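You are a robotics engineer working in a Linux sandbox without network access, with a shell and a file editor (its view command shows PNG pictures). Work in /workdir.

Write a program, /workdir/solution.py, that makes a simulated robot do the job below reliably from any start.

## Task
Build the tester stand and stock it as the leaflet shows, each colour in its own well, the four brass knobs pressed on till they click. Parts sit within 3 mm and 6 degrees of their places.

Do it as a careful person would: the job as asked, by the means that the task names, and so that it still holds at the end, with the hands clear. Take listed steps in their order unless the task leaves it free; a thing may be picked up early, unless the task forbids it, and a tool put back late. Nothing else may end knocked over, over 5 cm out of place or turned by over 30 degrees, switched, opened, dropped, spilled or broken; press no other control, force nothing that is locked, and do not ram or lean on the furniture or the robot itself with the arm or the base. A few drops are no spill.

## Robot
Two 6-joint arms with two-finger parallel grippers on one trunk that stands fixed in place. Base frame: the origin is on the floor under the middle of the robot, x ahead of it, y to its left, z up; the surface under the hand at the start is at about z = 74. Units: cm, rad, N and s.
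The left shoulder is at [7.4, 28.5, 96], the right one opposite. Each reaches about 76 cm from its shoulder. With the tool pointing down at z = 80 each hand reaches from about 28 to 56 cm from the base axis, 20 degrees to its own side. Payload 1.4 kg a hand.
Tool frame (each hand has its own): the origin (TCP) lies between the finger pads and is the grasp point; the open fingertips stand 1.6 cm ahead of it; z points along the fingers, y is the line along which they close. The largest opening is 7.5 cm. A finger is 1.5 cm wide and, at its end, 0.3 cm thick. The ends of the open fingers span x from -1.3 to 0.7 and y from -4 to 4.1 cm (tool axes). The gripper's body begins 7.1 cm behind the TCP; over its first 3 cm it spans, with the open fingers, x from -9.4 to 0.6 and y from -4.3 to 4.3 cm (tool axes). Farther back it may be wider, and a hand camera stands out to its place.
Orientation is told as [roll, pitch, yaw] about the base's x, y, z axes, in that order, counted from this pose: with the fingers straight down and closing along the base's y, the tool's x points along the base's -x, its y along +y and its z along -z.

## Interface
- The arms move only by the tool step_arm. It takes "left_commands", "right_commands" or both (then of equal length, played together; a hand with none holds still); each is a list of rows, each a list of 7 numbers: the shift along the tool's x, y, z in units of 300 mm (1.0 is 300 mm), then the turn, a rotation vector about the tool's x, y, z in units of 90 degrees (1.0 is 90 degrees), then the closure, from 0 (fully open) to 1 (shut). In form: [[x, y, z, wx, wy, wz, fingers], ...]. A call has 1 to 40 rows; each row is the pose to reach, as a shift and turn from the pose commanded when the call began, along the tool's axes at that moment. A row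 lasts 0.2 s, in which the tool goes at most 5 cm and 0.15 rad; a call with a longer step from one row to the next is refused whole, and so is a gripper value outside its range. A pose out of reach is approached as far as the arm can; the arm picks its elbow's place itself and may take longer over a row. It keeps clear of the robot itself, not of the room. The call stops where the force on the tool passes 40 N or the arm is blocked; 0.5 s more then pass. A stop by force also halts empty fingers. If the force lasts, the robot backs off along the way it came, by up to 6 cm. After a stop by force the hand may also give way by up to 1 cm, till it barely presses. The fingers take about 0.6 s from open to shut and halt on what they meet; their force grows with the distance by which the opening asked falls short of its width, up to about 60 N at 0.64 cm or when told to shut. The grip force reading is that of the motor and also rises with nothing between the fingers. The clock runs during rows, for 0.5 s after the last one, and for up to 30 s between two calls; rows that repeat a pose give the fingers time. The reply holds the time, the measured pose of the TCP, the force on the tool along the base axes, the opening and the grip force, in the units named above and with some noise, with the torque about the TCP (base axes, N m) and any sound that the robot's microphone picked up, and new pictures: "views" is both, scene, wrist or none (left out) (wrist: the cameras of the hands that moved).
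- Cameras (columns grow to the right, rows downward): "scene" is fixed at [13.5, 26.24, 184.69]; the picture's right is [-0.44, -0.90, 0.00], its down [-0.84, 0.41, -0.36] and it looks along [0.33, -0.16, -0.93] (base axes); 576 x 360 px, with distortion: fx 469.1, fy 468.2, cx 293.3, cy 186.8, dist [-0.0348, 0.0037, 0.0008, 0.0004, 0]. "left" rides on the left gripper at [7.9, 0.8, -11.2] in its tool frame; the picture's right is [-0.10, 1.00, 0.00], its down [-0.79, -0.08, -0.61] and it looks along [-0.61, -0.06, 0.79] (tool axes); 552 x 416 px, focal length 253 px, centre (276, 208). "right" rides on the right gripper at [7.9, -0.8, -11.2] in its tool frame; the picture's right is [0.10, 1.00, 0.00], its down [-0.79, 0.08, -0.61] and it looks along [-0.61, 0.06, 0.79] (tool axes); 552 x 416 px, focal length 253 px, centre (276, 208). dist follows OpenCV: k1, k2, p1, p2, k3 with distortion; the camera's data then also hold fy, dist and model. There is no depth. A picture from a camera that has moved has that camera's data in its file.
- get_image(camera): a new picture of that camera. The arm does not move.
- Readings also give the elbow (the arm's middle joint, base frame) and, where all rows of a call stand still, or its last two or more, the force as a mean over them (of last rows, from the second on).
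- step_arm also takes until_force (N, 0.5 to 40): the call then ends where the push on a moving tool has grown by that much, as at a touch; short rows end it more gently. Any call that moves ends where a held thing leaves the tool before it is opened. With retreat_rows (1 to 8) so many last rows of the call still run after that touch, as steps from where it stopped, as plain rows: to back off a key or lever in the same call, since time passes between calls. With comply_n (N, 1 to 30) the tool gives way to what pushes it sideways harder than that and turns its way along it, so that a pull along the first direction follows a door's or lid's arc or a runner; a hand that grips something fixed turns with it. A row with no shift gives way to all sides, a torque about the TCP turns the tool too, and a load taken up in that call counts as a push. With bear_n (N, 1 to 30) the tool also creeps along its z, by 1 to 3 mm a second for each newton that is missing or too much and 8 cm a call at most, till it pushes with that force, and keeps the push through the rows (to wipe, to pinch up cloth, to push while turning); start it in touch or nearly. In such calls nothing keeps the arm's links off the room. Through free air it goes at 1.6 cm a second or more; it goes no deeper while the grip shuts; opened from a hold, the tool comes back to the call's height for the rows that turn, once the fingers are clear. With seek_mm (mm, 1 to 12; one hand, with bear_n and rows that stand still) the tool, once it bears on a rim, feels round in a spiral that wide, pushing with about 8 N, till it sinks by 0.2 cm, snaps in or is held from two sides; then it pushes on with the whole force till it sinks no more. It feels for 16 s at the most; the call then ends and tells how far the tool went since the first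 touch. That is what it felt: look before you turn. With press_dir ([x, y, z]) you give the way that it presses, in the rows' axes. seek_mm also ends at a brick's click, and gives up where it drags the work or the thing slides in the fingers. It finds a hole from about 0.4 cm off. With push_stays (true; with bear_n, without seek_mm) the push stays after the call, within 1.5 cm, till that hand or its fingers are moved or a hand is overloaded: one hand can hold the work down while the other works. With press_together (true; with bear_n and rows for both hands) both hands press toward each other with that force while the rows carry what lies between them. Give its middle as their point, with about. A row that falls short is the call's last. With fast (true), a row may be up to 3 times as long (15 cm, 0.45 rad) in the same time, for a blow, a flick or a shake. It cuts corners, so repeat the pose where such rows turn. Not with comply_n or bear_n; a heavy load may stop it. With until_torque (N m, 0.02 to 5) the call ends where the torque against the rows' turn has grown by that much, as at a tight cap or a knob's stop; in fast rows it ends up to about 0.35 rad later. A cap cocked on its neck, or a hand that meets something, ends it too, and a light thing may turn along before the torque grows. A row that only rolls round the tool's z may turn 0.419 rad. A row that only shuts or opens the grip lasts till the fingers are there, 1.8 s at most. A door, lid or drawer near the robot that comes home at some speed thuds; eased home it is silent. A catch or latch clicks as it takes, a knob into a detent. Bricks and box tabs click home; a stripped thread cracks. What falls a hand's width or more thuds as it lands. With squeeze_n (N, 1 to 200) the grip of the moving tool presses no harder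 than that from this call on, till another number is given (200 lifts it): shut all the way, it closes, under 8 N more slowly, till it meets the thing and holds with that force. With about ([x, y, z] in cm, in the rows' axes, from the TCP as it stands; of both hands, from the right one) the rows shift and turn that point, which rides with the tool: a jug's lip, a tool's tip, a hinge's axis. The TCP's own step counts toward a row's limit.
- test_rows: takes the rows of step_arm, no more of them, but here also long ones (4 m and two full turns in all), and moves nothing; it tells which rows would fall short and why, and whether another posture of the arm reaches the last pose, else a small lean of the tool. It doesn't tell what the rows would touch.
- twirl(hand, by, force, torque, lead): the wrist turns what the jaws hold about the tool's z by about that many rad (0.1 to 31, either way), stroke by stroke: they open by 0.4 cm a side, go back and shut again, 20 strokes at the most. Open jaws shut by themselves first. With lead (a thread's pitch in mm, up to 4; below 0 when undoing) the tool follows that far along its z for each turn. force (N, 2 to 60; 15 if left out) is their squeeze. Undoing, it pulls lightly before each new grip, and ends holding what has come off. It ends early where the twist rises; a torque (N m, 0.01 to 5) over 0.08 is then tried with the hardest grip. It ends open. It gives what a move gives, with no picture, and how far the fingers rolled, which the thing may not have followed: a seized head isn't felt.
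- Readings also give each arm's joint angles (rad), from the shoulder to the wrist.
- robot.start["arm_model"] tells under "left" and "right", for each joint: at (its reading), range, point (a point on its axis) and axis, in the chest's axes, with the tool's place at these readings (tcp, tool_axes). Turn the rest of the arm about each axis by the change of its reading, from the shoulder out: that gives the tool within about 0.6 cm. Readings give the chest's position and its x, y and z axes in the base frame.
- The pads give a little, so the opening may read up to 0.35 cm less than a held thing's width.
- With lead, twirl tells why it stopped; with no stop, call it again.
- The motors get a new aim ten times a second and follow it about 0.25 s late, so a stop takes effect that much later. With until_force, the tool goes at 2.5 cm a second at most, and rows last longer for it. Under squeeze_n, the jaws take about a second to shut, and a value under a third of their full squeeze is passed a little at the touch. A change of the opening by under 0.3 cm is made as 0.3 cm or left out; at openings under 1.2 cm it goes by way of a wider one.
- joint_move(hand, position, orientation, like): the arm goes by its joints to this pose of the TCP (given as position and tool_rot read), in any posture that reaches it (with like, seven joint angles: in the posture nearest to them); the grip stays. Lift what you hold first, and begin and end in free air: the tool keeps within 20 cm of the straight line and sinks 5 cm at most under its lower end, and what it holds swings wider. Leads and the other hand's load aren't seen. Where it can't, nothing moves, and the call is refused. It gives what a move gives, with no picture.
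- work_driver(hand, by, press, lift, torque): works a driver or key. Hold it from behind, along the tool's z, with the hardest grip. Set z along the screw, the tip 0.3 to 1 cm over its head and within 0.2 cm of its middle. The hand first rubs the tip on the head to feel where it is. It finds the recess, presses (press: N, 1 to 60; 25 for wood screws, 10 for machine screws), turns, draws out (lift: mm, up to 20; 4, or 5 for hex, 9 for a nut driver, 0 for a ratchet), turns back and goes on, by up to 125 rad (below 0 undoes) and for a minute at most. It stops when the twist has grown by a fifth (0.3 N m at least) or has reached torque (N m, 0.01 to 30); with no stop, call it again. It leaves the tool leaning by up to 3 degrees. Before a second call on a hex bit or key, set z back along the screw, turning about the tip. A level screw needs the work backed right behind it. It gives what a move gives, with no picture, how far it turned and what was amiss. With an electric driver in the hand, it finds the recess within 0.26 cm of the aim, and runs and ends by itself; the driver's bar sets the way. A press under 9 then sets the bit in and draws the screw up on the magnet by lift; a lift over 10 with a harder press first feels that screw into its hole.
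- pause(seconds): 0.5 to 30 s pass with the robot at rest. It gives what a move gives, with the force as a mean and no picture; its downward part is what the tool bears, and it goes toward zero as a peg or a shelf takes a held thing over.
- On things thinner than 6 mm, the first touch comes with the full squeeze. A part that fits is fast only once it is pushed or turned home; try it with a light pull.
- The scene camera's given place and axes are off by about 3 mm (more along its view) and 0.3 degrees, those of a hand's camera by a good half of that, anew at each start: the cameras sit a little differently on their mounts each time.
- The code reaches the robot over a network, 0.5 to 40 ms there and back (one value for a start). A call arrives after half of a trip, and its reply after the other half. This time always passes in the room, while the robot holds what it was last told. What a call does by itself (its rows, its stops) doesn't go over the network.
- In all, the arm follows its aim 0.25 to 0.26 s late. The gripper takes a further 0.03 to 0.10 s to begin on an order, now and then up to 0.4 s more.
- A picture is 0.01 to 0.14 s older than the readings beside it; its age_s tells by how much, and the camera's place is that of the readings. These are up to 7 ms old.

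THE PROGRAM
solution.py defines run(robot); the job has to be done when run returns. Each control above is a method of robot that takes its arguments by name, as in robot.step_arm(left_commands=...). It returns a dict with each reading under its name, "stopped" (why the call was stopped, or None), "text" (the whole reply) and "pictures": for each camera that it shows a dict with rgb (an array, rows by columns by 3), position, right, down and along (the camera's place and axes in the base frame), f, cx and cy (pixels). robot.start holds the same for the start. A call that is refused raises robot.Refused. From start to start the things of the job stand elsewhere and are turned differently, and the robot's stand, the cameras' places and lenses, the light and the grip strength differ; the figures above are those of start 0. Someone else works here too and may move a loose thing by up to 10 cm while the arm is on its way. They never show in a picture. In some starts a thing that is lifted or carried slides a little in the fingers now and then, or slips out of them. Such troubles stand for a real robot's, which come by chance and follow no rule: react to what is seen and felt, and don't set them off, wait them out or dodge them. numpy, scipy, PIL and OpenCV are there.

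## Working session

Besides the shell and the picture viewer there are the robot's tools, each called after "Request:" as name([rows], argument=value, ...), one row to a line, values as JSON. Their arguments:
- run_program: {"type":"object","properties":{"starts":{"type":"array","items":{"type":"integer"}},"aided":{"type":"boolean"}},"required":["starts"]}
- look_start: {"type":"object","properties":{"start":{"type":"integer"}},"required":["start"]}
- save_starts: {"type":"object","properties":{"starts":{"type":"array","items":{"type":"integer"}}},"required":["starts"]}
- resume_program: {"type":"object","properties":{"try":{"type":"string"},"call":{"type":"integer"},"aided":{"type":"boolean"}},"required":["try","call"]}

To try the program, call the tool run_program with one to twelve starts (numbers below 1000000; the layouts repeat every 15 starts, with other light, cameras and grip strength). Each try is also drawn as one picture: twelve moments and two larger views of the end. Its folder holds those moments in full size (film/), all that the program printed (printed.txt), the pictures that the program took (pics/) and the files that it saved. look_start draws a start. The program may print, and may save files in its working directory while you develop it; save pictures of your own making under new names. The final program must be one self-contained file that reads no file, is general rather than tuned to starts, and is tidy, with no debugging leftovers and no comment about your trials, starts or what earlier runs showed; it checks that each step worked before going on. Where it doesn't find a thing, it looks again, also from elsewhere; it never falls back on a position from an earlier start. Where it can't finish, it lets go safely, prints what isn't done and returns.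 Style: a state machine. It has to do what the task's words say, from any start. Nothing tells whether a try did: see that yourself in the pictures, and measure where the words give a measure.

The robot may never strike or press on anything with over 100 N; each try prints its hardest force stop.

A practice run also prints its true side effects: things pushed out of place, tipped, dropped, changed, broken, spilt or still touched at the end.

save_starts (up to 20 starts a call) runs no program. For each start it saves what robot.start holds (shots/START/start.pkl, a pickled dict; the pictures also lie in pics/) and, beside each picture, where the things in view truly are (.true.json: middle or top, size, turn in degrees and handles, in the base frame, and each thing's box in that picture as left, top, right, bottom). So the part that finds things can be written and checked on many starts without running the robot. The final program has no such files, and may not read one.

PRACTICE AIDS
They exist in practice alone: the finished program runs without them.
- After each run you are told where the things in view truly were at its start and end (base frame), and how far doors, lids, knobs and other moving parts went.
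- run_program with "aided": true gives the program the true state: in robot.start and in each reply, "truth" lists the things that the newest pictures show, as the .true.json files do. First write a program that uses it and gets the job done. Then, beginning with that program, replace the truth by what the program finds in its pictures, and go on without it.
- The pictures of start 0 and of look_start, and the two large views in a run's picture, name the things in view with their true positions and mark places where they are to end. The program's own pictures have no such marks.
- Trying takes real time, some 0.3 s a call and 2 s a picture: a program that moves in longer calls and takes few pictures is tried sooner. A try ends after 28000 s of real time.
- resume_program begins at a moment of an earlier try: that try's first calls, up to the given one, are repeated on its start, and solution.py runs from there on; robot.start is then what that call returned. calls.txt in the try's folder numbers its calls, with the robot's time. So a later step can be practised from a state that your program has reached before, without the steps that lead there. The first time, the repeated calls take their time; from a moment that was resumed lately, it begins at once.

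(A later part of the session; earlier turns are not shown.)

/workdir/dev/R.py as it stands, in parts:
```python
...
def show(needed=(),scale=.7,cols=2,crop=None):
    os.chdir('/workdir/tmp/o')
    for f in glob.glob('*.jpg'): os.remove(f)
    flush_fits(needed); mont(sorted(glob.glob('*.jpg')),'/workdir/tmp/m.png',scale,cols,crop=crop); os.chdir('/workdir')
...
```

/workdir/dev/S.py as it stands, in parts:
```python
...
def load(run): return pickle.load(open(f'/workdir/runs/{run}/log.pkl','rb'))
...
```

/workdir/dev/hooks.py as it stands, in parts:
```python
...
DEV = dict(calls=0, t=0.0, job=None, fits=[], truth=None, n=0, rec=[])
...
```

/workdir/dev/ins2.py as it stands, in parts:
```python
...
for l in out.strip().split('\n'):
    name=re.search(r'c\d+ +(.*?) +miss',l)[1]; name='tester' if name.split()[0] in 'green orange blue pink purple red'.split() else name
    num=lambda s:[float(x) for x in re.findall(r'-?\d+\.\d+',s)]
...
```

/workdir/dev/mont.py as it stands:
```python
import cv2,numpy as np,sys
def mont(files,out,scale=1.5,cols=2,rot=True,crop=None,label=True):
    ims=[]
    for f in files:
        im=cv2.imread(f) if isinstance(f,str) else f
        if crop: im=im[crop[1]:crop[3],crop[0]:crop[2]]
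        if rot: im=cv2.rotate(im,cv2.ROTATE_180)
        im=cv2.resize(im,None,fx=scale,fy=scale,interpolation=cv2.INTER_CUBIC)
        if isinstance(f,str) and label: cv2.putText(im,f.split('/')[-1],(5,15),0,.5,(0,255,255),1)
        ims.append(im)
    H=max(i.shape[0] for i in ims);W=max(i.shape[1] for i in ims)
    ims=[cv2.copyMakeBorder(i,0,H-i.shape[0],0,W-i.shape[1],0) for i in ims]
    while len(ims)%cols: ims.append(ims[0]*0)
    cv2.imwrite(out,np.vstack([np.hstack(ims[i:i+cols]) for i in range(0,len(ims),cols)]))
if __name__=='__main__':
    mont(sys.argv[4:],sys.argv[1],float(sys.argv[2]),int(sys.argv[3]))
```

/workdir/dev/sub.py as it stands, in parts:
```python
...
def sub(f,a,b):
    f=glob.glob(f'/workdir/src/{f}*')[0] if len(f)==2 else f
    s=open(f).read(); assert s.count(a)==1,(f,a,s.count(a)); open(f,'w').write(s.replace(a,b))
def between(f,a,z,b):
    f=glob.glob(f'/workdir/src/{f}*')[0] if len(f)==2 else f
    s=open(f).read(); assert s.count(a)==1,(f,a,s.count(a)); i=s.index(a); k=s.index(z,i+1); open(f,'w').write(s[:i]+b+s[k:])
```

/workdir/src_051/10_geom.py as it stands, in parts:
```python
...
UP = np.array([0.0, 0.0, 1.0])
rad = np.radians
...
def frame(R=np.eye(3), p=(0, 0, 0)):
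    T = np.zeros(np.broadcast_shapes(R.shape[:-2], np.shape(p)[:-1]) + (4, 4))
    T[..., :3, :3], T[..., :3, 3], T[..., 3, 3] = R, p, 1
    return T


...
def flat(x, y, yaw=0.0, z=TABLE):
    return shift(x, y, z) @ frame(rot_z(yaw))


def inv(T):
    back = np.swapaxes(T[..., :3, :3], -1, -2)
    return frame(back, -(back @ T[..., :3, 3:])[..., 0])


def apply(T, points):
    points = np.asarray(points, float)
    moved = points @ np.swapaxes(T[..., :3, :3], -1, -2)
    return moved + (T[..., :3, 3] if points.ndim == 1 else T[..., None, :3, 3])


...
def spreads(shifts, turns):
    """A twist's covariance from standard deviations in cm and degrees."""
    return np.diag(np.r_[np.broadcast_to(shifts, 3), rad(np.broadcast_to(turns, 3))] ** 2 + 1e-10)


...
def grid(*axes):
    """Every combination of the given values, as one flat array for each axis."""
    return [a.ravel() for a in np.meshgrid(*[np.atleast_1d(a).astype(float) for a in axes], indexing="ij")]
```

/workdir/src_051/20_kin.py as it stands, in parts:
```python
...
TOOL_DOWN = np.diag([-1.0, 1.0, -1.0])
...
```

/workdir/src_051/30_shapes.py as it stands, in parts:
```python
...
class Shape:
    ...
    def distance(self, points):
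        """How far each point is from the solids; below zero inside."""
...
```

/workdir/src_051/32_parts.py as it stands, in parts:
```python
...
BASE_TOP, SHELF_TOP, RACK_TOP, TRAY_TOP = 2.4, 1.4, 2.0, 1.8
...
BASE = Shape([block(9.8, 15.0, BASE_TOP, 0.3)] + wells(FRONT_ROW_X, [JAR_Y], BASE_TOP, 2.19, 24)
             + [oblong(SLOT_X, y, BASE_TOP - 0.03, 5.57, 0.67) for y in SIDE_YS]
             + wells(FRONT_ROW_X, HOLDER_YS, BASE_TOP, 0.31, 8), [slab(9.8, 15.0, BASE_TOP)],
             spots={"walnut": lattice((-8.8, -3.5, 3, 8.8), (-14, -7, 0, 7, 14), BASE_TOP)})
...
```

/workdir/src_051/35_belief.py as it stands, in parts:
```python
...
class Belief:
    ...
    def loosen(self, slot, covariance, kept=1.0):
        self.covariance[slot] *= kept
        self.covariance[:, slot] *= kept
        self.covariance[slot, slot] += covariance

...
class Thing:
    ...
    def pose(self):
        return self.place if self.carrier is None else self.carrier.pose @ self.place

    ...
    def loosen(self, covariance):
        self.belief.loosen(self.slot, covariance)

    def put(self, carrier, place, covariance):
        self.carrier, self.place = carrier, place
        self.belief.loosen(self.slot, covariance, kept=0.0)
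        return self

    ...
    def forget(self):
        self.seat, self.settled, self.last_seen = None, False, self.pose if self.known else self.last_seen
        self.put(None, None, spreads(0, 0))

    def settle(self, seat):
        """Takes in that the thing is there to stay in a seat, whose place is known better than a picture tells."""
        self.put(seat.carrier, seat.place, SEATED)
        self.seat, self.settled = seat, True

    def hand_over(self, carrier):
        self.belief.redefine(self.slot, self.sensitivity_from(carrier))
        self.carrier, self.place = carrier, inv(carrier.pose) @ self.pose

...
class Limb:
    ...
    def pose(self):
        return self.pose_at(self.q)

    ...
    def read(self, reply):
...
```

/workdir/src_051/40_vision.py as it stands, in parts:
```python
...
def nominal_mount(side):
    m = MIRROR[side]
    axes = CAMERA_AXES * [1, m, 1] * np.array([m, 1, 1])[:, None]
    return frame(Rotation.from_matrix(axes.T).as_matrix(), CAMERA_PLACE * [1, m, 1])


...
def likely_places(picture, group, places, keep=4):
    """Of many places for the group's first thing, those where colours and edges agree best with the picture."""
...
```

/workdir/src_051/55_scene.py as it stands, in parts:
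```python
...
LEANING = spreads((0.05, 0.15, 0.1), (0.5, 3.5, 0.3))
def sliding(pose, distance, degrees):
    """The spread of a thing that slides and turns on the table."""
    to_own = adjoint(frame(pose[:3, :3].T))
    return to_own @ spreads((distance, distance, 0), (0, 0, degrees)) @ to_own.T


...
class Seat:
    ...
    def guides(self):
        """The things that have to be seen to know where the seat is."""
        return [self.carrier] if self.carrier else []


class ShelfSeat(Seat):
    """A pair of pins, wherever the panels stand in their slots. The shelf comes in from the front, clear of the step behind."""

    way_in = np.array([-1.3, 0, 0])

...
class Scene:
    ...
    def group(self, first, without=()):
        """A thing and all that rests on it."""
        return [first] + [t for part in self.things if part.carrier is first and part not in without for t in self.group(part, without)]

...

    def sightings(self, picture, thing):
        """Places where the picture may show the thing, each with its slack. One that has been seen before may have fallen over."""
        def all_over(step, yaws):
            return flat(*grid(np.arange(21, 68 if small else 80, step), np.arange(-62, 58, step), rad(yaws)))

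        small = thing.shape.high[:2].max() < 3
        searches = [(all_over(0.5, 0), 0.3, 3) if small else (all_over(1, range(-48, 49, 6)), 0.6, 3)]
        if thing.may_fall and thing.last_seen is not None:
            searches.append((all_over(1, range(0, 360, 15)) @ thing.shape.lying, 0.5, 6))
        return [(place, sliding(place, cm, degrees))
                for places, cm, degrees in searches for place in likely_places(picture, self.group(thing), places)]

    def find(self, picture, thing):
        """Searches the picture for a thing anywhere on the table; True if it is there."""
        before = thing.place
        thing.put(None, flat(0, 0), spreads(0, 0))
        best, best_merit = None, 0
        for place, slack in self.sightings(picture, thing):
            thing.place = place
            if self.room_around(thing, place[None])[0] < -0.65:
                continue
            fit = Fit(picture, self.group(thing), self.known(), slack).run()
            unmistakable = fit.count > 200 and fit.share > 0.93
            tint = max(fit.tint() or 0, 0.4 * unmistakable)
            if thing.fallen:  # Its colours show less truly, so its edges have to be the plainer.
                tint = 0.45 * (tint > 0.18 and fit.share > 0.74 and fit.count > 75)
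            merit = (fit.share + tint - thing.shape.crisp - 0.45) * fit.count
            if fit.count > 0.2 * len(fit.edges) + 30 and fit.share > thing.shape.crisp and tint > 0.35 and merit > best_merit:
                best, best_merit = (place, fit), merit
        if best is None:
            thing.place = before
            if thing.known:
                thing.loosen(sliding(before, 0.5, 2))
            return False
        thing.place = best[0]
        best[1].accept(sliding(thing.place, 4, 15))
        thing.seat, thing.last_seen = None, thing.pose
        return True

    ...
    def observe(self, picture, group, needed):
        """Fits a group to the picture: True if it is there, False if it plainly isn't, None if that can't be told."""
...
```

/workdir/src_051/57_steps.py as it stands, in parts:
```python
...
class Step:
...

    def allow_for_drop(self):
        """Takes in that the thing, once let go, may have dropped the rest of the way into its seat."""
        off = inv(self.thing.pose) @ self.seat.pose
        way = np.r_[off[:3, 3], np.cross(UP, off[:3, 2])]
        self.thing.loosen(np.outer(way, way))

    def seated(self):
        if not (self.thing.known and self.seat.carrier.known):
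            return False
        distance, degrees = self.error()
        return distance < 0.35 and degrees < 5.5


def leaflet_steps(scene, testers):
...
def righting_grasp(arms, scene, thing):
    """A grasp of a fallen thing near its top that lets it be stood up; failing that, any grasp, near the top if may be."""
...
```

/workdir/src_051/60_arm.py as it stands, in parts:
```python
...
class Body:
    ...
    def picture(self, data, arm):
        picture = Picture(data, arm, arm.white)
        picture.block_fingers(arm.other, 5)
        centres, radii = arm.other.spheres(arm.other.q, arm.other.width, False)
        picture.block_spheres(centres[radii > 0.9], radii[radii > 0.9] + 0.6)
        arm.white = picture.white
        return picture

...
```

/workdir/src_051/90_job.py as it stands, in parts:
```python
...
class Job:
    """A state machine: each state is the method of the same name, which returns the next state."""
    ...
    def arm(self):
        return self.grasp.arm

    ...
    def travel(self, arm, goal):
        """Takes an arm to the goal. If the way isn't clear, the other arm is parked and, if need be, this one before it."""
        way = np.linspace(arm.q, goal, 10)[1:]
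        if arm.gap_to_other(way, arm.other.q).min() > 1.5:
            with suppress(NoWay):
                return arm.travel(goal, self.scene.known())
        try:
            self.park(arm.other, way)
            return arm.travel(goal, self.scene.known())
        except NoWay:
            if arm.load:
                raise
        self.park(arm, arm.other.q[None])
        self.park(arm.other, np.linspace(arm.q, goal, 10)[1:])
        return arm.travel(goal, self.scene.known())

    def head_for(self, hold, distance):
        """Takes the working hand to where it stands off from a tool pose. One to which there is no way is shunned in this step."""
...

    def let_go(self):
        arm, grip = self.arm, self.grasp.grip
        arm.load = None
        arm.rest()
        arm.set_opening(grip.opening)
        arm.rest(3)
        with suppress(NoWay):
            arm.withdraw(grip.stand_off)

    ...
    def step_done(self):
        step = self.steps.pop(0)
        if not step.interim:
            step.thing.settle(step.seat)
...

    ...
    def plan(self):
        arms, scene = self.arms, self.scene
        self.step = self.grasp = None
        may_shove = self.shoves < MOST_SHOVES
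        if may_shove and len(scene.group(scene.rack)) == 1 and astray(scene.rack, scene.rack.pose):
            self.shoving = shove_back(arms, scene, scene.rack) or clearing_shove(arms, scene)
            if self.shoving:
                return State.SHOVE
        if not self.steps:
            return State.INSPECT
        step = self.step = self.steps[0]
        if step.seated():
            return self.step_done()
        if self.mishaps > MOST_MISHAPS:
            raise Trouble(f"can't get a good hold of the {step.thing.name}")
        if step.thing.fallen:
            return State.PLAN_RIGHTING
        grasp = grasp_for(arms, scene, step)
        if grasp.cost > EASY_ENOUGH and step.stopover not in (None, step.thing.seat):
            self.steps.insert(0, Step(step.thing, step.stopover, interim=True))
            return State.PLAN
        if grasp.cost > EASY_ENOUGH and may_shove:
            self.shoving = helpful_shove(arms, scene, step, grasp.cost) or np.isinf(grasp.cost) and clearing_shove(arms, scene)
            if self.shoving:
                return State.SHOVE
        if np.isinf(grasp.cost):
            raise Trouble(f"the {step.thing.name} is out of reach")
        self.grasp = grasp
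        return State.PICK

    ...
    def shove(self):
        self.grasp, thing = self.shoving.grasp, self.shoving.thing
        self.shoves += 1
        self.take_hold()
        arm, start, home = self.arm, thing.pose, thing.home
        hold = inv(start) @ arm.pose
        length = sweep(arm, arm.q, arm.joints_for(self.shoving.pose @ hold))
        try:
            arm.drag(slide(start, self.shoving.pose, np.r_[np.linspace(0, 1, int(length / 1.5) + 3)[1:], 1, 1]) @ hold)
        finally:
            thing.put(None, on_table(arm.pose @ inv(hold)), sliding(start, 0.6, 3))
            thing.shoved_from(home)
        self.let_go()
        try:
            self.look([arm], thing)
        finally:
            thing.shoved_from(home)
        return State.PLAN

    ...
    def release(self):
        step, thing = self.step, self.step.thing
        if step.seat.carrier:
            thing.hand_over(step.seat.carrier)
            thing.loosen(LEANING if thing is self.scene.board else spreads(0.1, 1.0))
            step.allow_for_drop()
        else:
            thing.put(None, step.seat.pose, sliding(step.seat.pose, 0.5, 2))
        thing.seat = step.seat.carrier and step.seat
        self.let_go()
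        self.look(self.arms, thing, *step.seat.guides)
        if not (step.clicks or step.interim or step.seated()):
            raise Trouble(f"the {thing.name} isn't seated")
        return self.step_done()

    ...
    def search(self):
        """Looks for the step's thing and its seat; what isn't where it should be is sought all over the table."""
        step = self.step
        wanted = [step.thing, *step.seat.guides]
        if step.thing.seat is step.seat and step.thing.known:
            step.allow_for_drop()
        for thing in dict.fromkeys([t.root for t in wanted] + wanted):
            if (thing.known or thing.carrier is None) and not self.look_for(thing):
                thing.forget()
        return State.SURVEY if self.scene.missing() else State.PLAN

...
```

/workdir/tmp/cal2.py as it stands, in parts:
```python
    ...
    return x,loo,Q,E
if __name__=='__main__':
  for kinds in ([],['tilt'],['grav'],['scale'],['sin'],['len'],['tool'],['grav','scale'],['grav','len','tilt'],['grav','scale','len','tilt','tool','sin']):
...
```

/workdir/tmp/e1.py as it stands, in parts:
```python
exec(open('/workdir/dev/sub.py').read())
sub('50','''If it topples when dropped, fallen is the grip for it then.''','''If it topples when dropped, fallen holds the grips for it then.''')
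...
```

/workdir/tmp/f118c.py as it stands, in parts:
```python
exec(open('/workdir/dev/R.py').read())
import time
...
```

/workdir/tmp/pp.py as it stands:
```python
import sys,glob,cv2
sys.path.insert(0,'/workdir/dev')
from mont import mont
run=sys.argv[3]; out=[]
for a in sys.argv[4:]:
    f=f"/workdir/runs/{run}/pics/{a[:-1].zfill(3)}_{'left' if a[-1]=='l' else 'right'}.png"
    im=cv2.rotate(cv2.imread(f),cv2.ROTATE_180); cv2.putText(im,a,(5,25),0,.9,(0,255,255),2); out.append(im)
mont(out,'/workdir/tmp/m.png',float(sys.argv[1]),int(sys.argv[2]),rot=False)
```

View /workdir/runs/051_start134/film.png

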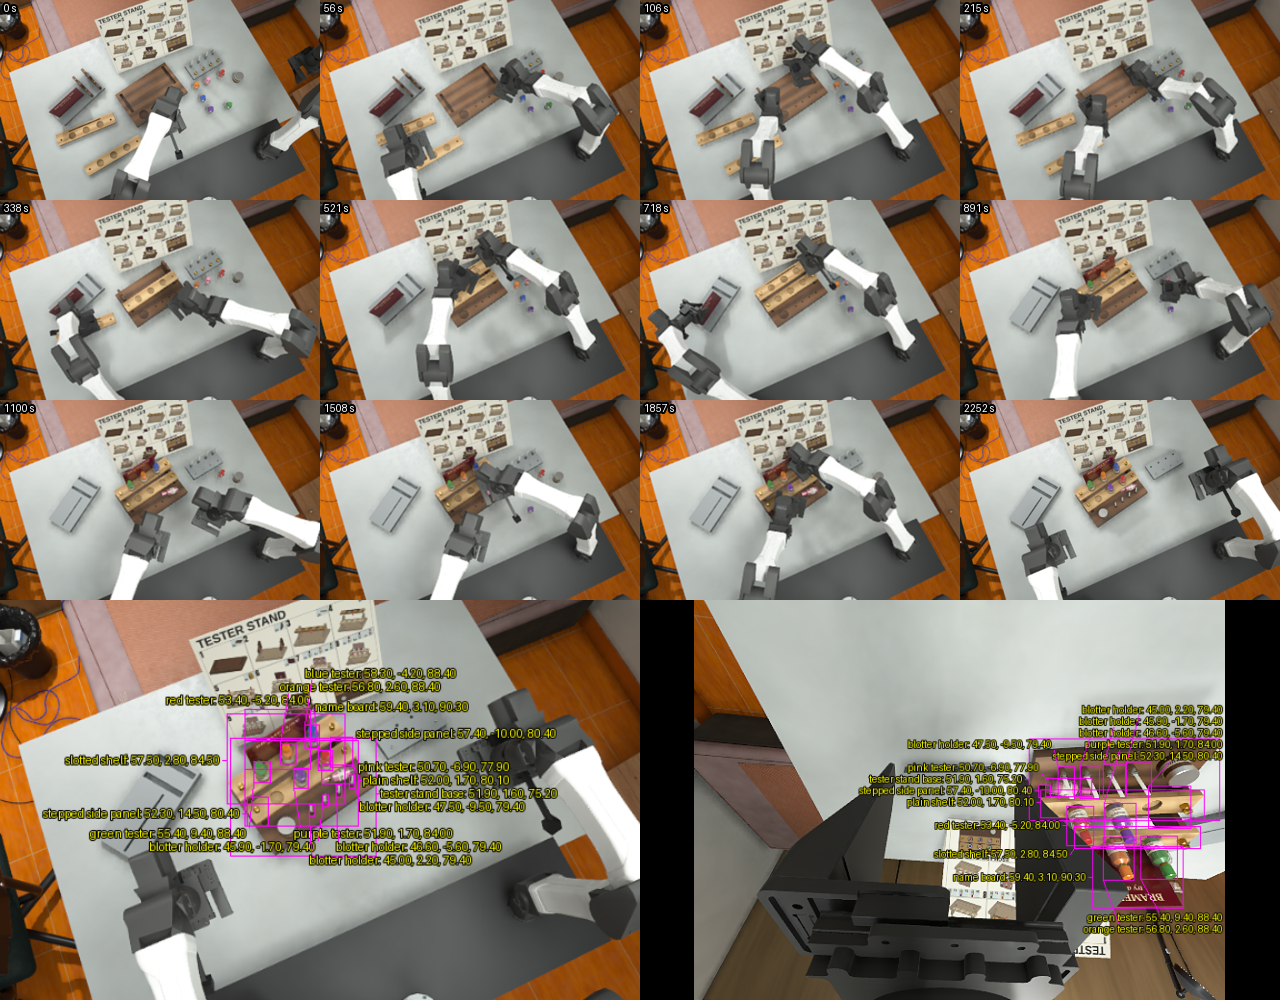

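View /workdir/runs/051_start123/film.png

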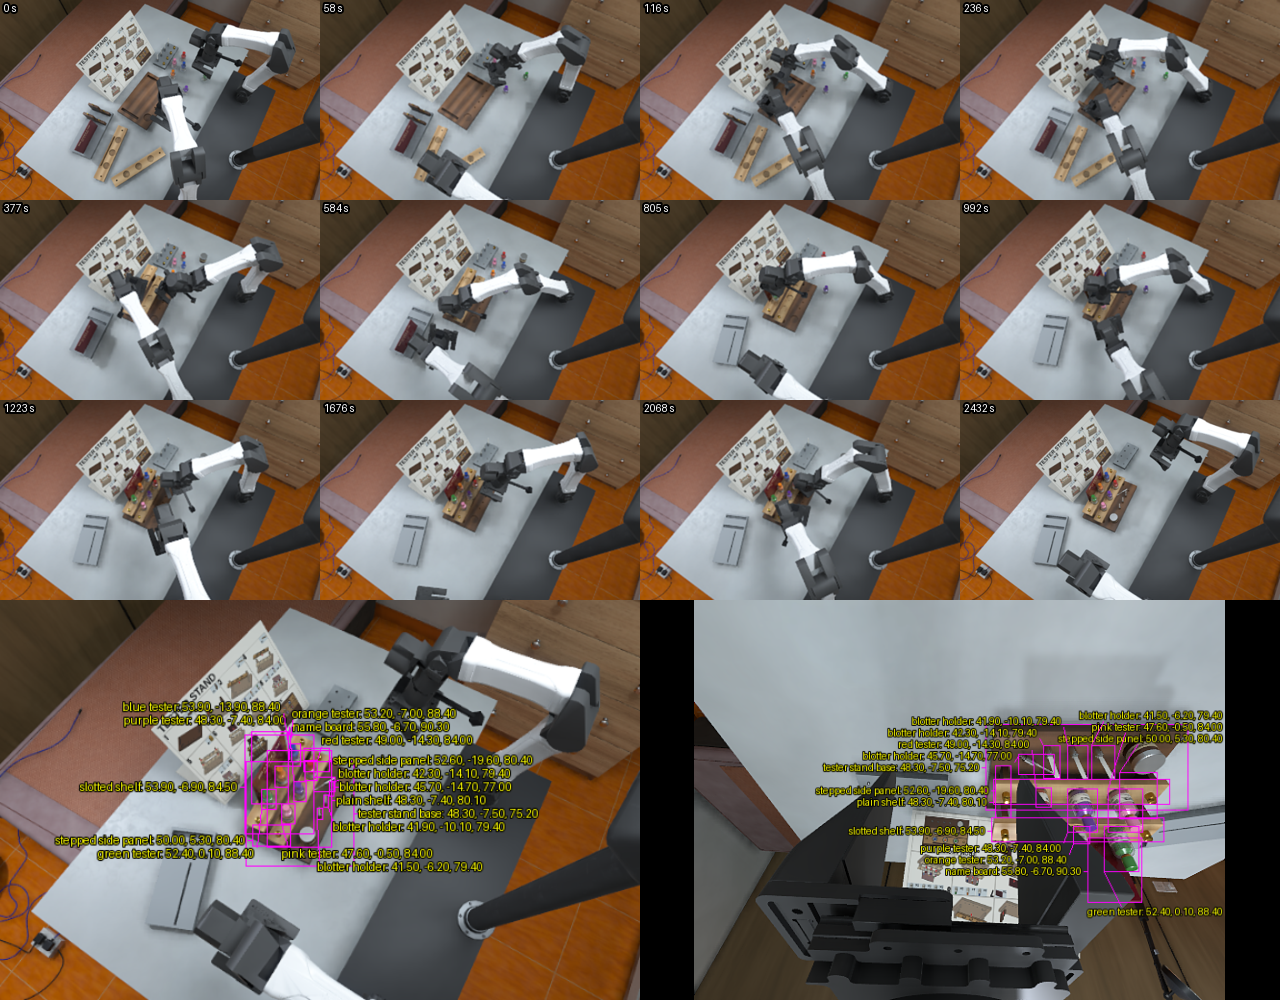

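```bash
cd /workdir && python3 tmp/pp.py 0.72 4 051_start134 548r 551r 559r 561r 564l 566l 568l 572r && cp tmp/m.png tmp/m1.png && python3 tmp/pp.py 0.72 4 051_start123 631r 634r 637r 640l 640r 653r 657r 659r 661r 664l 664r 667r; sed -n 495,510p runs/051_start134/calls.txt | tr '\n' ';'; echo;  sed -n 92,102p runs/051_start132/calls.txt | tr '\n' ';'; cat runs/051_start123/pics/640_right.json | head -c 700
```

```text
495 951.0 s step_arm;496 951.8 s step_arm;497 956.0 s step_arm;498 959.3 s step_arm;499 960.1 s step_arm;500 961.4 s step_arm;501 963.4 s step_arm;502 964.1 s joint_move;503 967.2 s step_arm;504 968.0 s step_arm;505 971.3 s step_arm;506 972.0 s step_arm;507 973.2 s joint_move;508 976.8 s step_arm;509 977.5 s step_arm;510 981.8 s step_arm;
92 204.1 s step_arm;93 204.8 s step_arm;94 209.5 s step_arm;95 210.2 s step_arm;96 211.4 s step_arm;97 213.5 s step_arm;98 214.2 s joint_move;99 218.2 s step_arm;100 218.9 s step_arm;101 220.3 s joint_move;102 225.1 s step_arm;{"position": [30.3, -22.33, 90.41], "right": [-0.3402, 0.9402, -0.0132], "down": [0.4143, 0.1624, 0.8956], "along": [0.8441, 0.2992, -0.4448], "f": 253.3, "cx": 276.0, "cy": 208.0, "age_s": 0.051}
```

View /workdir/tmp/m1.png

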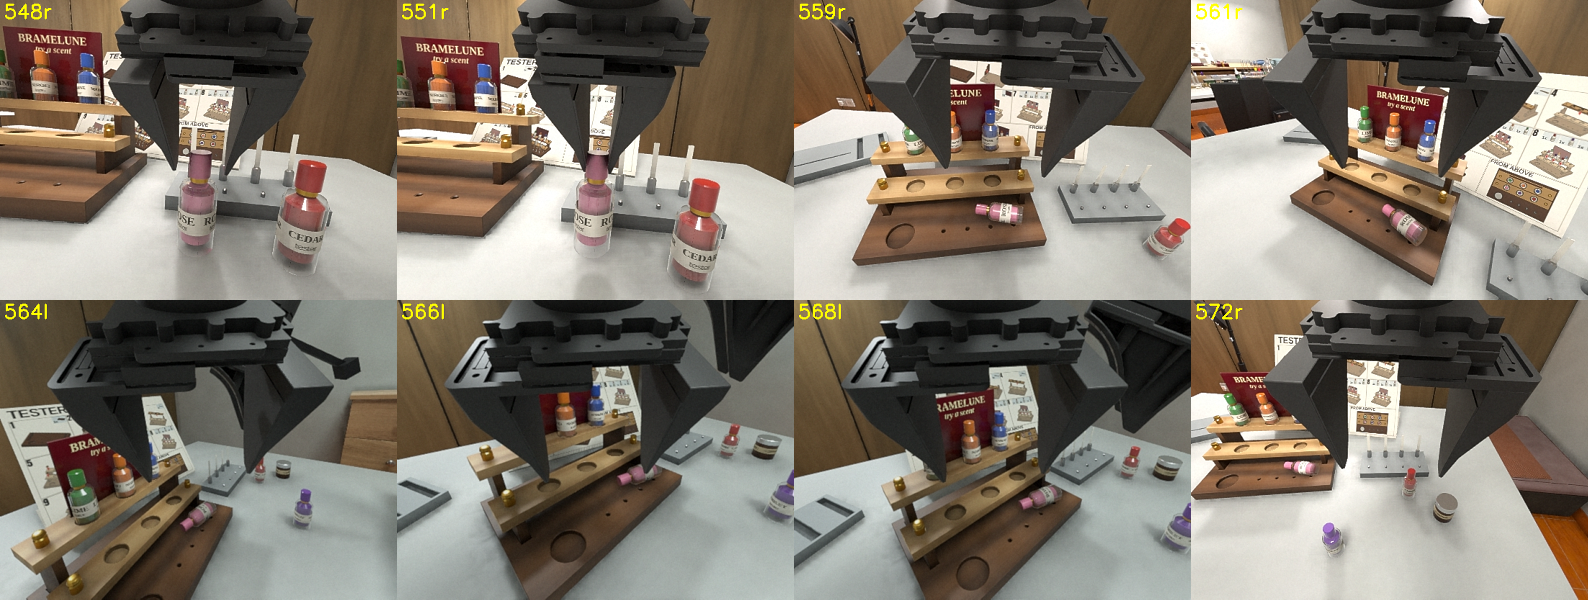

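View /workdir/tmp/m.png

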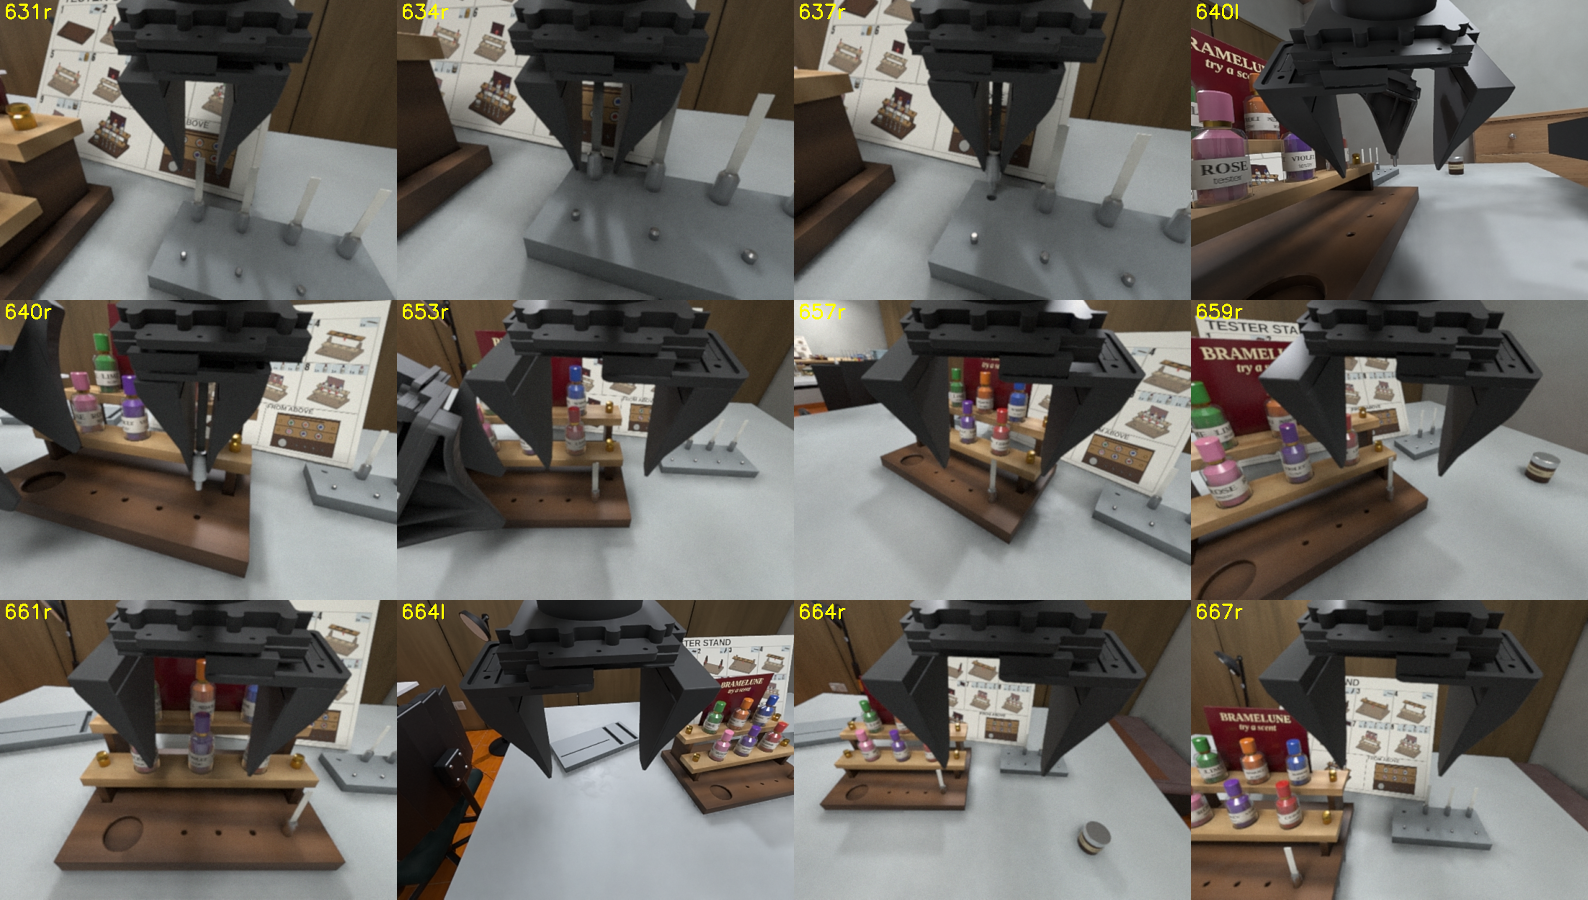

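```bash
cd /workdir && awk '{ if ($2>1150 && $2<1290) printf "%s:%.1f ", $1, $2-p; p=$2}' runs/051_start123/calls.txt; echo; python3 - <<'EOF'
import cv2,numpy as np
R='/workdir/runs/051_start123/pics/'
out=[]
for f,(x,y) in (('640_right',(277,235)),('640_left',(280,215)),('653_right',(275,255)),('657_right',(275,250)),('659_right',(275,250)),('661_right',(415,300)),('667_right',(140,370))):
    im=cv2.rotate(cv2.imread(R+f+'.png'),cv2.ROTATE_180); im=cv2.copyMakeBorder(im,60,60,60,60,0)
    out.append(cv2.resize(im[y:y+120,x+20:x+100],None,fx=3,fy=3,interpolation=cv2.INTER_CUBIC))
cv2.imwrite('/workdir/tmp/m.png',np.hstack(out))
EOF
ls runs/051_start123/pics/*.png | sed 's/.*\///; s/.png//; s/_left/l/; s/_right/r/' | sort -n | awk '$1+0>940 && $1+0<1100' | tr '\n' ' '
```

```text
598:5.7 599:2.8 600:0.7 601:4.8 602:0.7 603:4.0 604:0.7 605:1.7 606:3.8 607:0.7 608:3.3 609:2.5 610:0.7 611:4.1 612:3.3 613:0.7 614:5.1 615:4.3 616:0.7 617:5.1 618:4.4 619:0.7 620:3.5 621:0.7 622:3.1 623:0.7 624:4.7 625:0.7 626:3.4 627:0.7 628:3.4 629:3.7 630:0.7 631:3.4 632:2.5 633:0.7 634:4.1 635:3.4 636:0.7 637:4.8 638:4.3 639:0.7 640:4.9 641:4.4 642:0.7 643:3.5 644:0.7 645:3.0 646:0.8 647:4.6 648:0.7 649:3.4 650:0.7 
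943r 946r 949l 949r 956l 956r 958l 958r 983l 983r 986l 986r 989l 989r 993l 993r 1022l 1022r 1025l 1025r 1028l 1028r 1031l 1031r 1042l 1042r 1045l 1045r 1048l 1048r 1052l 1052r 1059l 1059r 1062l 1062r 1064l 1064r 1068l 1068r 1080l 1080r 1084l 1084r 1086r 1089r 1092r 1095l 1095r 1098l 1098r 
```

View /workdir/tmp/m.png

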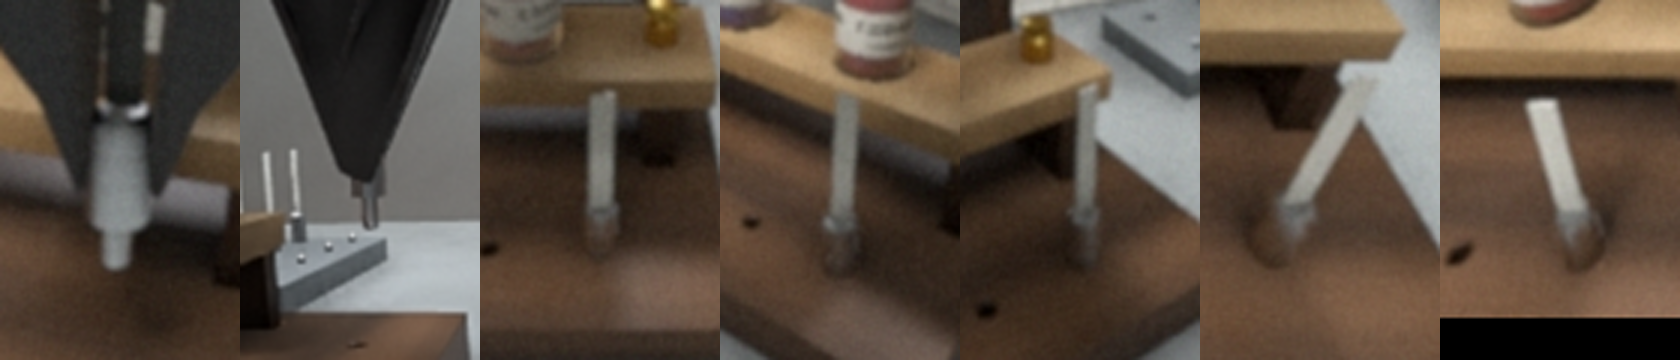

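```bash
cd /workdir && awk '{ if ($1>555 && $1<602) printf "%s:%.1f ", $1, $2-p; p=$2}' runs/051_start123/calls.txt; echo; sed -n 578p runs/051_start123/calls.txt; grep -n -A42 "PICK blotter holder (5)" runs/047_start118/log.txt | cut -c1-150 | grep -v "true \["
```

```text
556:2.3 557:1.9 558:1.9 559:0.8 560:2.8 561:2.0 562:0.7 563:1.5 564:1.0 565:0.9 566:0.9 567:0.9 568:0.8 569:0.7 570:1.4 571:1.3 572:2.0 573:0.7 574:5.2 575:0.7 576:2.9 577:1.9 578:0.7 579:2.3 580:2.2 581:0.7 582:5.3 583:3.5 584:0.7 585:2.7 586:1.9 587:2.0 588:1.9 589:1.9 590:2.0 591:1.9 592:1.9 593:0.7 594:1.1 595:2.6 596:3.2 597:0.7 598:5.7 599:2.8 600:0.7 601:4.8 
578 1110.5 s step_arm
953:== c541 t1099 PICK blotter holder (5)
954-  c542 1107.1 r travel.follow n21 dq[ -344   733 -1111   389    79   143] p[ 60.01 -35.33  83.97] w2.59 F[-9.4, 1.5, 0.2] 
955-   pic c543 r: blotter 0.81/93/0.2 [-0.2  0.  -0.1 -0.   0.   0. ]
957-  c544 1110.7 r straight.follow n9 dq[ -21  152  -42 -112    6    2] p[ 61.47 -36.34  78.1 ] w2.59 F[-10.9, 1.8, 2.3] 
958-  c545 app 123 left[-1 -2  2  3  1  0] [-1.  -0.5  0.1] drift[ 0 -3 -1  0  1  1]
959-   pic c546 r: blotter 0.77/86/0.8 [ 0.1  0.4  0.   0.1  0.  -0. ]
961-     miss 2.0 [ 0.8  2.3 -1.3 -0.1  0.  -0.3] h-0.07
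962-  c547 1115.6 r shut.rest n6 dq[ 0 -1  1 -1 -2  0] p[ 61.76 -36.56  77.73] w1.1 F[-5.1, 0.7, 0.1] 
963-  c548 1117.7 r straight.follow n8 dq[  2 -42 -17  68   2   1] p[ 61.43 -36.52  79.95] w1.1 F[0.5, 0.1, -4.3] 
964-   pic c549 r: blotter 0.81/26/0.1 [ 0.1 -0.   0.  -0.  -0.1  0. ]; !blotter 0.81/26/0.2 [ 0.1 -0.   0.  -0.1 -0.1  0. ]; !blotter 0.84/25/0.2 [ 0
966-== c549 t1118 CARRY blotter holder (5)
967-  c550 1123.6 l travel.follow n21 dq[ 984 -526 -137 1172  -17   37] p[ 28.88  29.9  100.69] w7.5 F[0.6, -1.4, -3.2] 
968-  c551 1130.3 r travel.follow n25 dq[ 516 -774 1128 -336   77  144] p[ 38.73 -17.41  83.57] w1.09 F[1.3, -0.8, 3.6] 
969-  c552 1134.9 l travel.follow n19 dq[ -810   432   239 -1158   239   248] p[33.9  -1.72 87.83] w7.5 F[1.0, 0.5, 2.9] 
970-   pic c553 l: base 0.81/1234/0.6 [-0.7 -0.6 -0.3 -0.   0.1 -0. ]
971-   pic c553 r: base 0.81/988/0.6 [-0.3 -0.  -0.5 -0.2  0.1 -0.1]; blotter 0.85/26/0.3 [-0.  -0.  -0.1 -0.1 -0.1  0. ]; !blotter 0.88/26/0.1 [ 0.  
973-  c554 1139.6 r straight.follow n6 dq[ -10  119    9 -122   -4   -8] p[ 39.51 -17.35  80.28] w1.09 F[-4.0, -1.3, 2.6] 
974-== c554 t1140 ALIGN blotter holder (5)
975-  c555 app 3 left[-1  0 -1  6 -1  1] [-0.8 -0.5 -0.2] drift[ 0 -3 -1  2  1  1]
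976-  c556 app 3 left[ 0  0  0  1  0 -1] [-0.1 -0.1  0. ] drift[ 0 -3 -1  2  1  1]
977-   pic c557 l: base 0.81/1138/0.8 [ 0.3 -0.1  0.4 -0.1  0.1 -0. ]
978-   pic c557 r: base 0.81/750/0.4 [-0.2 -0.2  0.4  0.   0.1  0. ]; blotter 0.77/26/0.5 [ 0.1 -0.1 -0.  -0.1 -0.1  0. ]; !blotter 0.80/25/0.5 [ 0.1 
980-     miss 0.9 [-0.2 -0.6  0.   0.3  0.  -0.1] h0.91
981-== c557 t1144 INSERT blotter holder (5)
982-  c558 1147.2 r sink.follow n2 dq[ 2 31 -2  4  2  0] p[ 39.58 -17.26  79.37] w1.09 F[-1.5, -2.1, 2.6] 
983-  c559 1148.1 r sink.bear n2 dq[  0  22   8 -29   2   0] p[ 39.57 -17.28  78.67] w1.09 F[0.6, 0.6, 2.8] 
984-  c560 1149.1 r sink.bear n2 dq[  0   9   9 -23  -1  -1] p[ 39.57 -17.3   78.3 ] w1.09 F[-0.7, 0.1, 7.3] 
985-  c561 1150.0 r sink.bear n2 dq[ 0  1 -1  0  0  0] p[ 39.56 -17.31  78.27] w1.09 F[-3.8, -1.8, 8.8] 
986-     sunk 1.26 of 1.2
987-  c562 1150.7 r insert.rest n1 dq[ 0 -1 -1  0  2  2] p[ 39.61 -17.3   78.3 ] w1.09 F[-1.6, -0.4, 1.0] 
988-   pic c563 l: base 0.81/1092/0.2 [-0.1  0.1 -0.1  0.   0.   0. ]; !tray 0.59/74/0.5
989-   pic c563 r: base 0.79/548/0.7 [-0.6  0.  -0.3  0.   0.   0.1]
991-     error blotter holder [-0.  -0.   0.1 -0.5  0.1 -0. ] [0.01 0.51]
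992-== c563 t1152 RELEASE blotter holder (5)
993-  c564 1153.6 r let_go.rest n1 dq[-1  0 -1  0  0  0] p[ 39.66 -17.29  78.33] w1.09 F[-1.2, -1.2, -1.0] 
994-  c565 1154.9 r let_go.rest n3 dq[0 0 0 0 0 0] p[ 39.66 -17.3   78.32] w2.59 F[-1.1, 0.1, -0.9] 
995-  c566 1157.5 r straight.follow n10 dq[  22 -226  -19  253   11   19] p[ 37.85 -17.5   84.49] w2.59 F[0.5, -1.1, -3.7] 
```

```bash
cd /workdir && cat > tmp/e2.py <<'EOF'
exec(open('/workdir/dev/sub.py').read())
between('57','    def allow_for_drop','    def seated','')
sub('35','''    def hand_over(self, carrier):''','''    def allow_for_drop(self):
        """Takes in that the thing, once let go, may have dropped the rest of the way into its seat."""
        off = inv(self.pose) @ self.seat.pose
        way = np.r_[off[:3, 3], np.cross(UP, off[:3, 2])]
        self.loosen(np.outer(way, way))

    def hand_over(self, carrier):''')
sub('55','''        return [self.carrier] if self.carrier else []
''','''        return [self.carrier] if self.carrier else []

    def may_catch(self, thing):
        """Whether the thing, were it let go where it is, might drop into this seat."""
        x, y, z = apply(inv(self.pose), thing.pose[:3, 3])
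        return self.carrier is not None and np.hypot(x, y) < 1.5 and z < self.depth + 2.5
''')
between('55','    def sightings','    def find','''    def sightings(self, picture, thing):
        """Places where the picture may show the thing, each with its slack. One seen before may have fallen over, or onto the base."""
        def all_over(step, yaws):
            places = flat(*grid(np.arange(21, 68 if small else 80, step), np.arange(-62, 58, step), rad(yaws)))
            if dropped and self.base.known:
                places[:, 2, 3] += BASE_TOP * (BASE.distance(apply(inv(self.base.pose), places[:, :3, 3] + UP)) < 0)
            return places

        small, dropped = thing.shape.high[:2].max() < 3, thing.may_fall and thing.last_seen is not None
        searches = [(all_over(0.5, 0), 0.3, 3) if small else (all_over(1, range(-48, 49, 6)), 0.6, 3)]
        if dropped:
            searches.append((all_over(1, range(0, 360, 15)) @ thing.shape.lying, 0.5, 6))
        return [(place, sliding(place, cm, degrees))
                for places, cm, degrees in searches for place in likely_places(picture, self.group(thing), places)]

''')
sub('90','''    def let_go(self):''','''    def leave_in(self, seat):
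        """Takes in that the load has been left in a seat or just over it."""
        thing = self.arm.load
        thing.seat = seat.carrier and seat
        if seat.carrier:
            thing.hand_over(seat.carrier)
            thing.loosen(LEANING if thing is self.scene.board else spreads(0.1, 1.0))
            thing.allow_for_drop()
        else:
            thing.put(None, seat.pose, sliding(seat.pose, 0.5, 2))

    def let_go(self):''')
between('90','        if step.seat.carrier:\n            thing.hand_over','        self.let_go()','''        self.leave_in(step.seat)
''')
sub('90','''        if step.seated():
            return self.step_done()''','''        if step.seated() and (self.body.clicked or not step.clicks):
            return self.step_done()''')
sub('90','''            if arm.load:
                thing.forget()
''','''            if arm.load:
                seat = next((seat for seat in (self.step.seat, self.origin) if seat.may_catch(thing)), None)
                if seat:
                    self.leave_in(seat)
                else:
                    thing.forget()
''')
sub('90','''        if step.thing.seat is step.seat and step.thing.known:
            step.allow_for_drop()''','''        if step.thing.seat and step.thing.known:
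            step.thing.allow_for_drop()''')
EOF
python3 tmp/e2.py && python3 dev/build.py >/dev/null && grep -n "allow_for_drop" -r src dev/hooks.py && sed -n '/def release/,/def give_up/p' src/90_job.py
cat > tmp/r134.py <<'EOF'
exec(open('/workdir/dev/R.py').read())
import time
def offline(run,base):
    def reply_for(side,meta,width):
        cam=frame(Rotation.from_matrix(np.array([meta['right'],meta['down'],meta['along']]).T).as_matrix(),meta['position']); T=cam@inv(nominal_mount(side))
        return {f'{side}_position':T[:3,3],f'{side}_tool_rot':Rotation.from_matrix(T[:3,:3]@TOOL_DOWN).as_euler('xyz'),f'{side}_width':width}
    d=f'/workdir/runs/{run}/pics/'
    class Rb: start={**reply_for('left',json.load(open(d+'010_left.json')),7.5),**reply_for('right',json.load(open(d+'010_right.json')),7.5)}
    job=Job(Rb); S=job.scene; DEV['job']=job
    S.base.put(None,base,sliding(base,1,2))
    def pic(n,side,width=7.5):
        meta=json.load(open(f'{d}{n:03d}_{side}.json')); arm=getattr(job.body,side); arm.read(reply_for(side,meta,width))
        p=job.body.picture(dict(meta,rgb=cv2.cvtColor(cv2.imread(f'{d}{n:03d}_{side}.png'),cv2.COLOR_BGR2RGB)),arm); p.number=n; return p
    for side in('left','right'):
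        p=pic(6,side); p=pic(10,side)
    T=[S.testers[c] for c in 'green orange blue pink purple red'.split()]
    return job,S,pic,leaflet_steps(S,T)
if __name__=='__main__':
    job,S,pic,steps=offline('051_start134',flat(51.9,1.6,rad(12)))
    for st in steps[:12]: st.thing.settle(st.seat)
    for t in S.holders: pass
    t=S.testers['pink']
    for n,side in ((559,'right'),(561,'right'),(559,'right'),(564,'left'),(566,'left'),(568,'left'),(572,'right'),(559,'right'),(561,'right')):
        p=pic(n,side); 
        ok=S.observe(p,S.group(S.base),True) or S.find(p,S.base)
        t.place=None; t.last_seen=flat(45,-10); t0=time.time(); f=S.find(p,t)
        print(n,side,ok,f, f and (apply(inv(S.base.pose)@t.pose,[(0,0,0),(0,0,4.1),(0,0,8.2)]).round(1).tolist()),time.time()-t0)
    g=righting_grasp(job.arms,S,t); print(g.arm.side,g.cost,g.grip.size)
    show(scale=.5,cols=3)
EOF
python3 tmp/r134.py 2>&1 | cut -c1-260
```

```text
src/90_job.py:213:            thing.allow_for_drop()
src/90_job.py:446:            step.thing.allow_for_drop()
src/35_belief.py:118:    def allow_for_drop(self):
    def release(self):
        step, thing = self.step, self.step.thing
        self.leave_in(step.seat)
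        self.let_go()
        self.look(self.arms, thing, *step.seat.guides)
        if not (step.clicks or step.interim or step.seated()):
            raise Trouble(f"the {thing.name} isn't seated")
        return self.step_done()

    def put_back(self):
        """Makes it the next step to set the load down, so that it can be grasped anew."""
        seat, self.grasp.cost = resting_place(self.arm, self.scene, self.origin)
        self.step = Step(self.arm.load, seat, interim=True)
        self.steps = [self.step] + [step for step in self.steps if not step.interim]
        self.pinch_height, self.mishaps = self.pinched_at(), self.mishaps + 1
        return State.CARRY

    def recover(self):
        """Gets the hand clear. A load that is still held is tried again or, now and then, put back to be grasped anew."""
        if self.grasp:
            arm, thing = self.arm, self.grasp.thing
            if arm.load and self.step.clicks and self.body.clicked:
                return State.RELEASE
            if arm.load and arm.holding:
                arm.rest()
                with suppress(NoWay):
                    arm.straight(shift(z=np.clip(1.2 - self.load_height(), 0.5, 3.5)) @ arm.pose, pace=0.4)
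                self.look(self.arms, thing)
                return State.CARRY if self.mishaps % REGRASP_EVERY else State.PUT_BACK
            if arm.load:
                seat = next((seat for seat in (self.step.seat, self.origin) if seat.may_catch(thing)), None)
                if seat:
                    self.leave_in(seat)
                else:
                    thing.forget()
                self.steps = [step for step in self.steps if not step.interim]
            if arm.closure == 1 or arm.clearance(arm.q[None], self.scene.known())[0] < 1:
                self.let_go()
        self.grasp = None
        return State.SEARCH if self.step else State.SURVEY

    def search(self):
        """Looks for the step's thing and its seat; what isn't where it should be is sought all over the table."""
        step = self.step
        wanted = [step.thing, *step.seat.guides]
        if step.thing.seat and step.thing.known:
            step.thing.allow_for_drop()
        for thing in dict.fromkeys([t.root for t in wanted] + wanted):
            if (thing.known or thing.carrier is None) and not self.look_for(thing):
                thing.forget()
        return State.SURVEY if self.scene.missing() else State.PLAN

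    def give_up(self):
559 right True True [[-6.0, -11.5, 4.0], [-4.9, -7.6, 4.0], [-3.8, -3.6, 4.0]] 0.677692174911499
561 right True False False 0.6585230827331543
559 right True True [[-6.0, -11.6, 4.0], [-4.9, -7.6, 4.0], [-3.8, -3.7, 4.0]] 0.5505104064941406
564 left True True [[-5.9, -11.6, 4.0], [-4.9, -7.6, 4.0], [-3.8, -3.6, 4.0]] 0.47552967071533203
566 left True False False 0.4844346046447754
568 left True True [[-6.0, -11.5, 4.0], [-4.9, -7.6, 4.0], [-3.8, -3.6, 4.0]] 0.48238563537597656
572 right True True [[-6.1, -11.6, 4.0], [-4.9, -7.7, 4.0], [-3.8, -3.7, 4.0]] 0.4339604377746582
559 right True True [[-6.0, -11.6, 4.0], [-4.9, -7.7, 4.0], [-3.8, -3.7, 4.0]] 0.5763418674468994
561 right True False False 0.6041474342346191
Traceback (most recent call last):
  File "/workdir/tmp/r134.py", line 28, in <module>
    g=righting_grasp(job.arms,S,t); print(g.arm.side,g.cost,g.grip.size)
  File "all", line 1346, in righting_grasp
ValueError: matmul: Input operand 1 does not have enough dimensions (has 0, gufunc core with signature (n?,k),(k,m?)->(n?,m?) requires 1)
```

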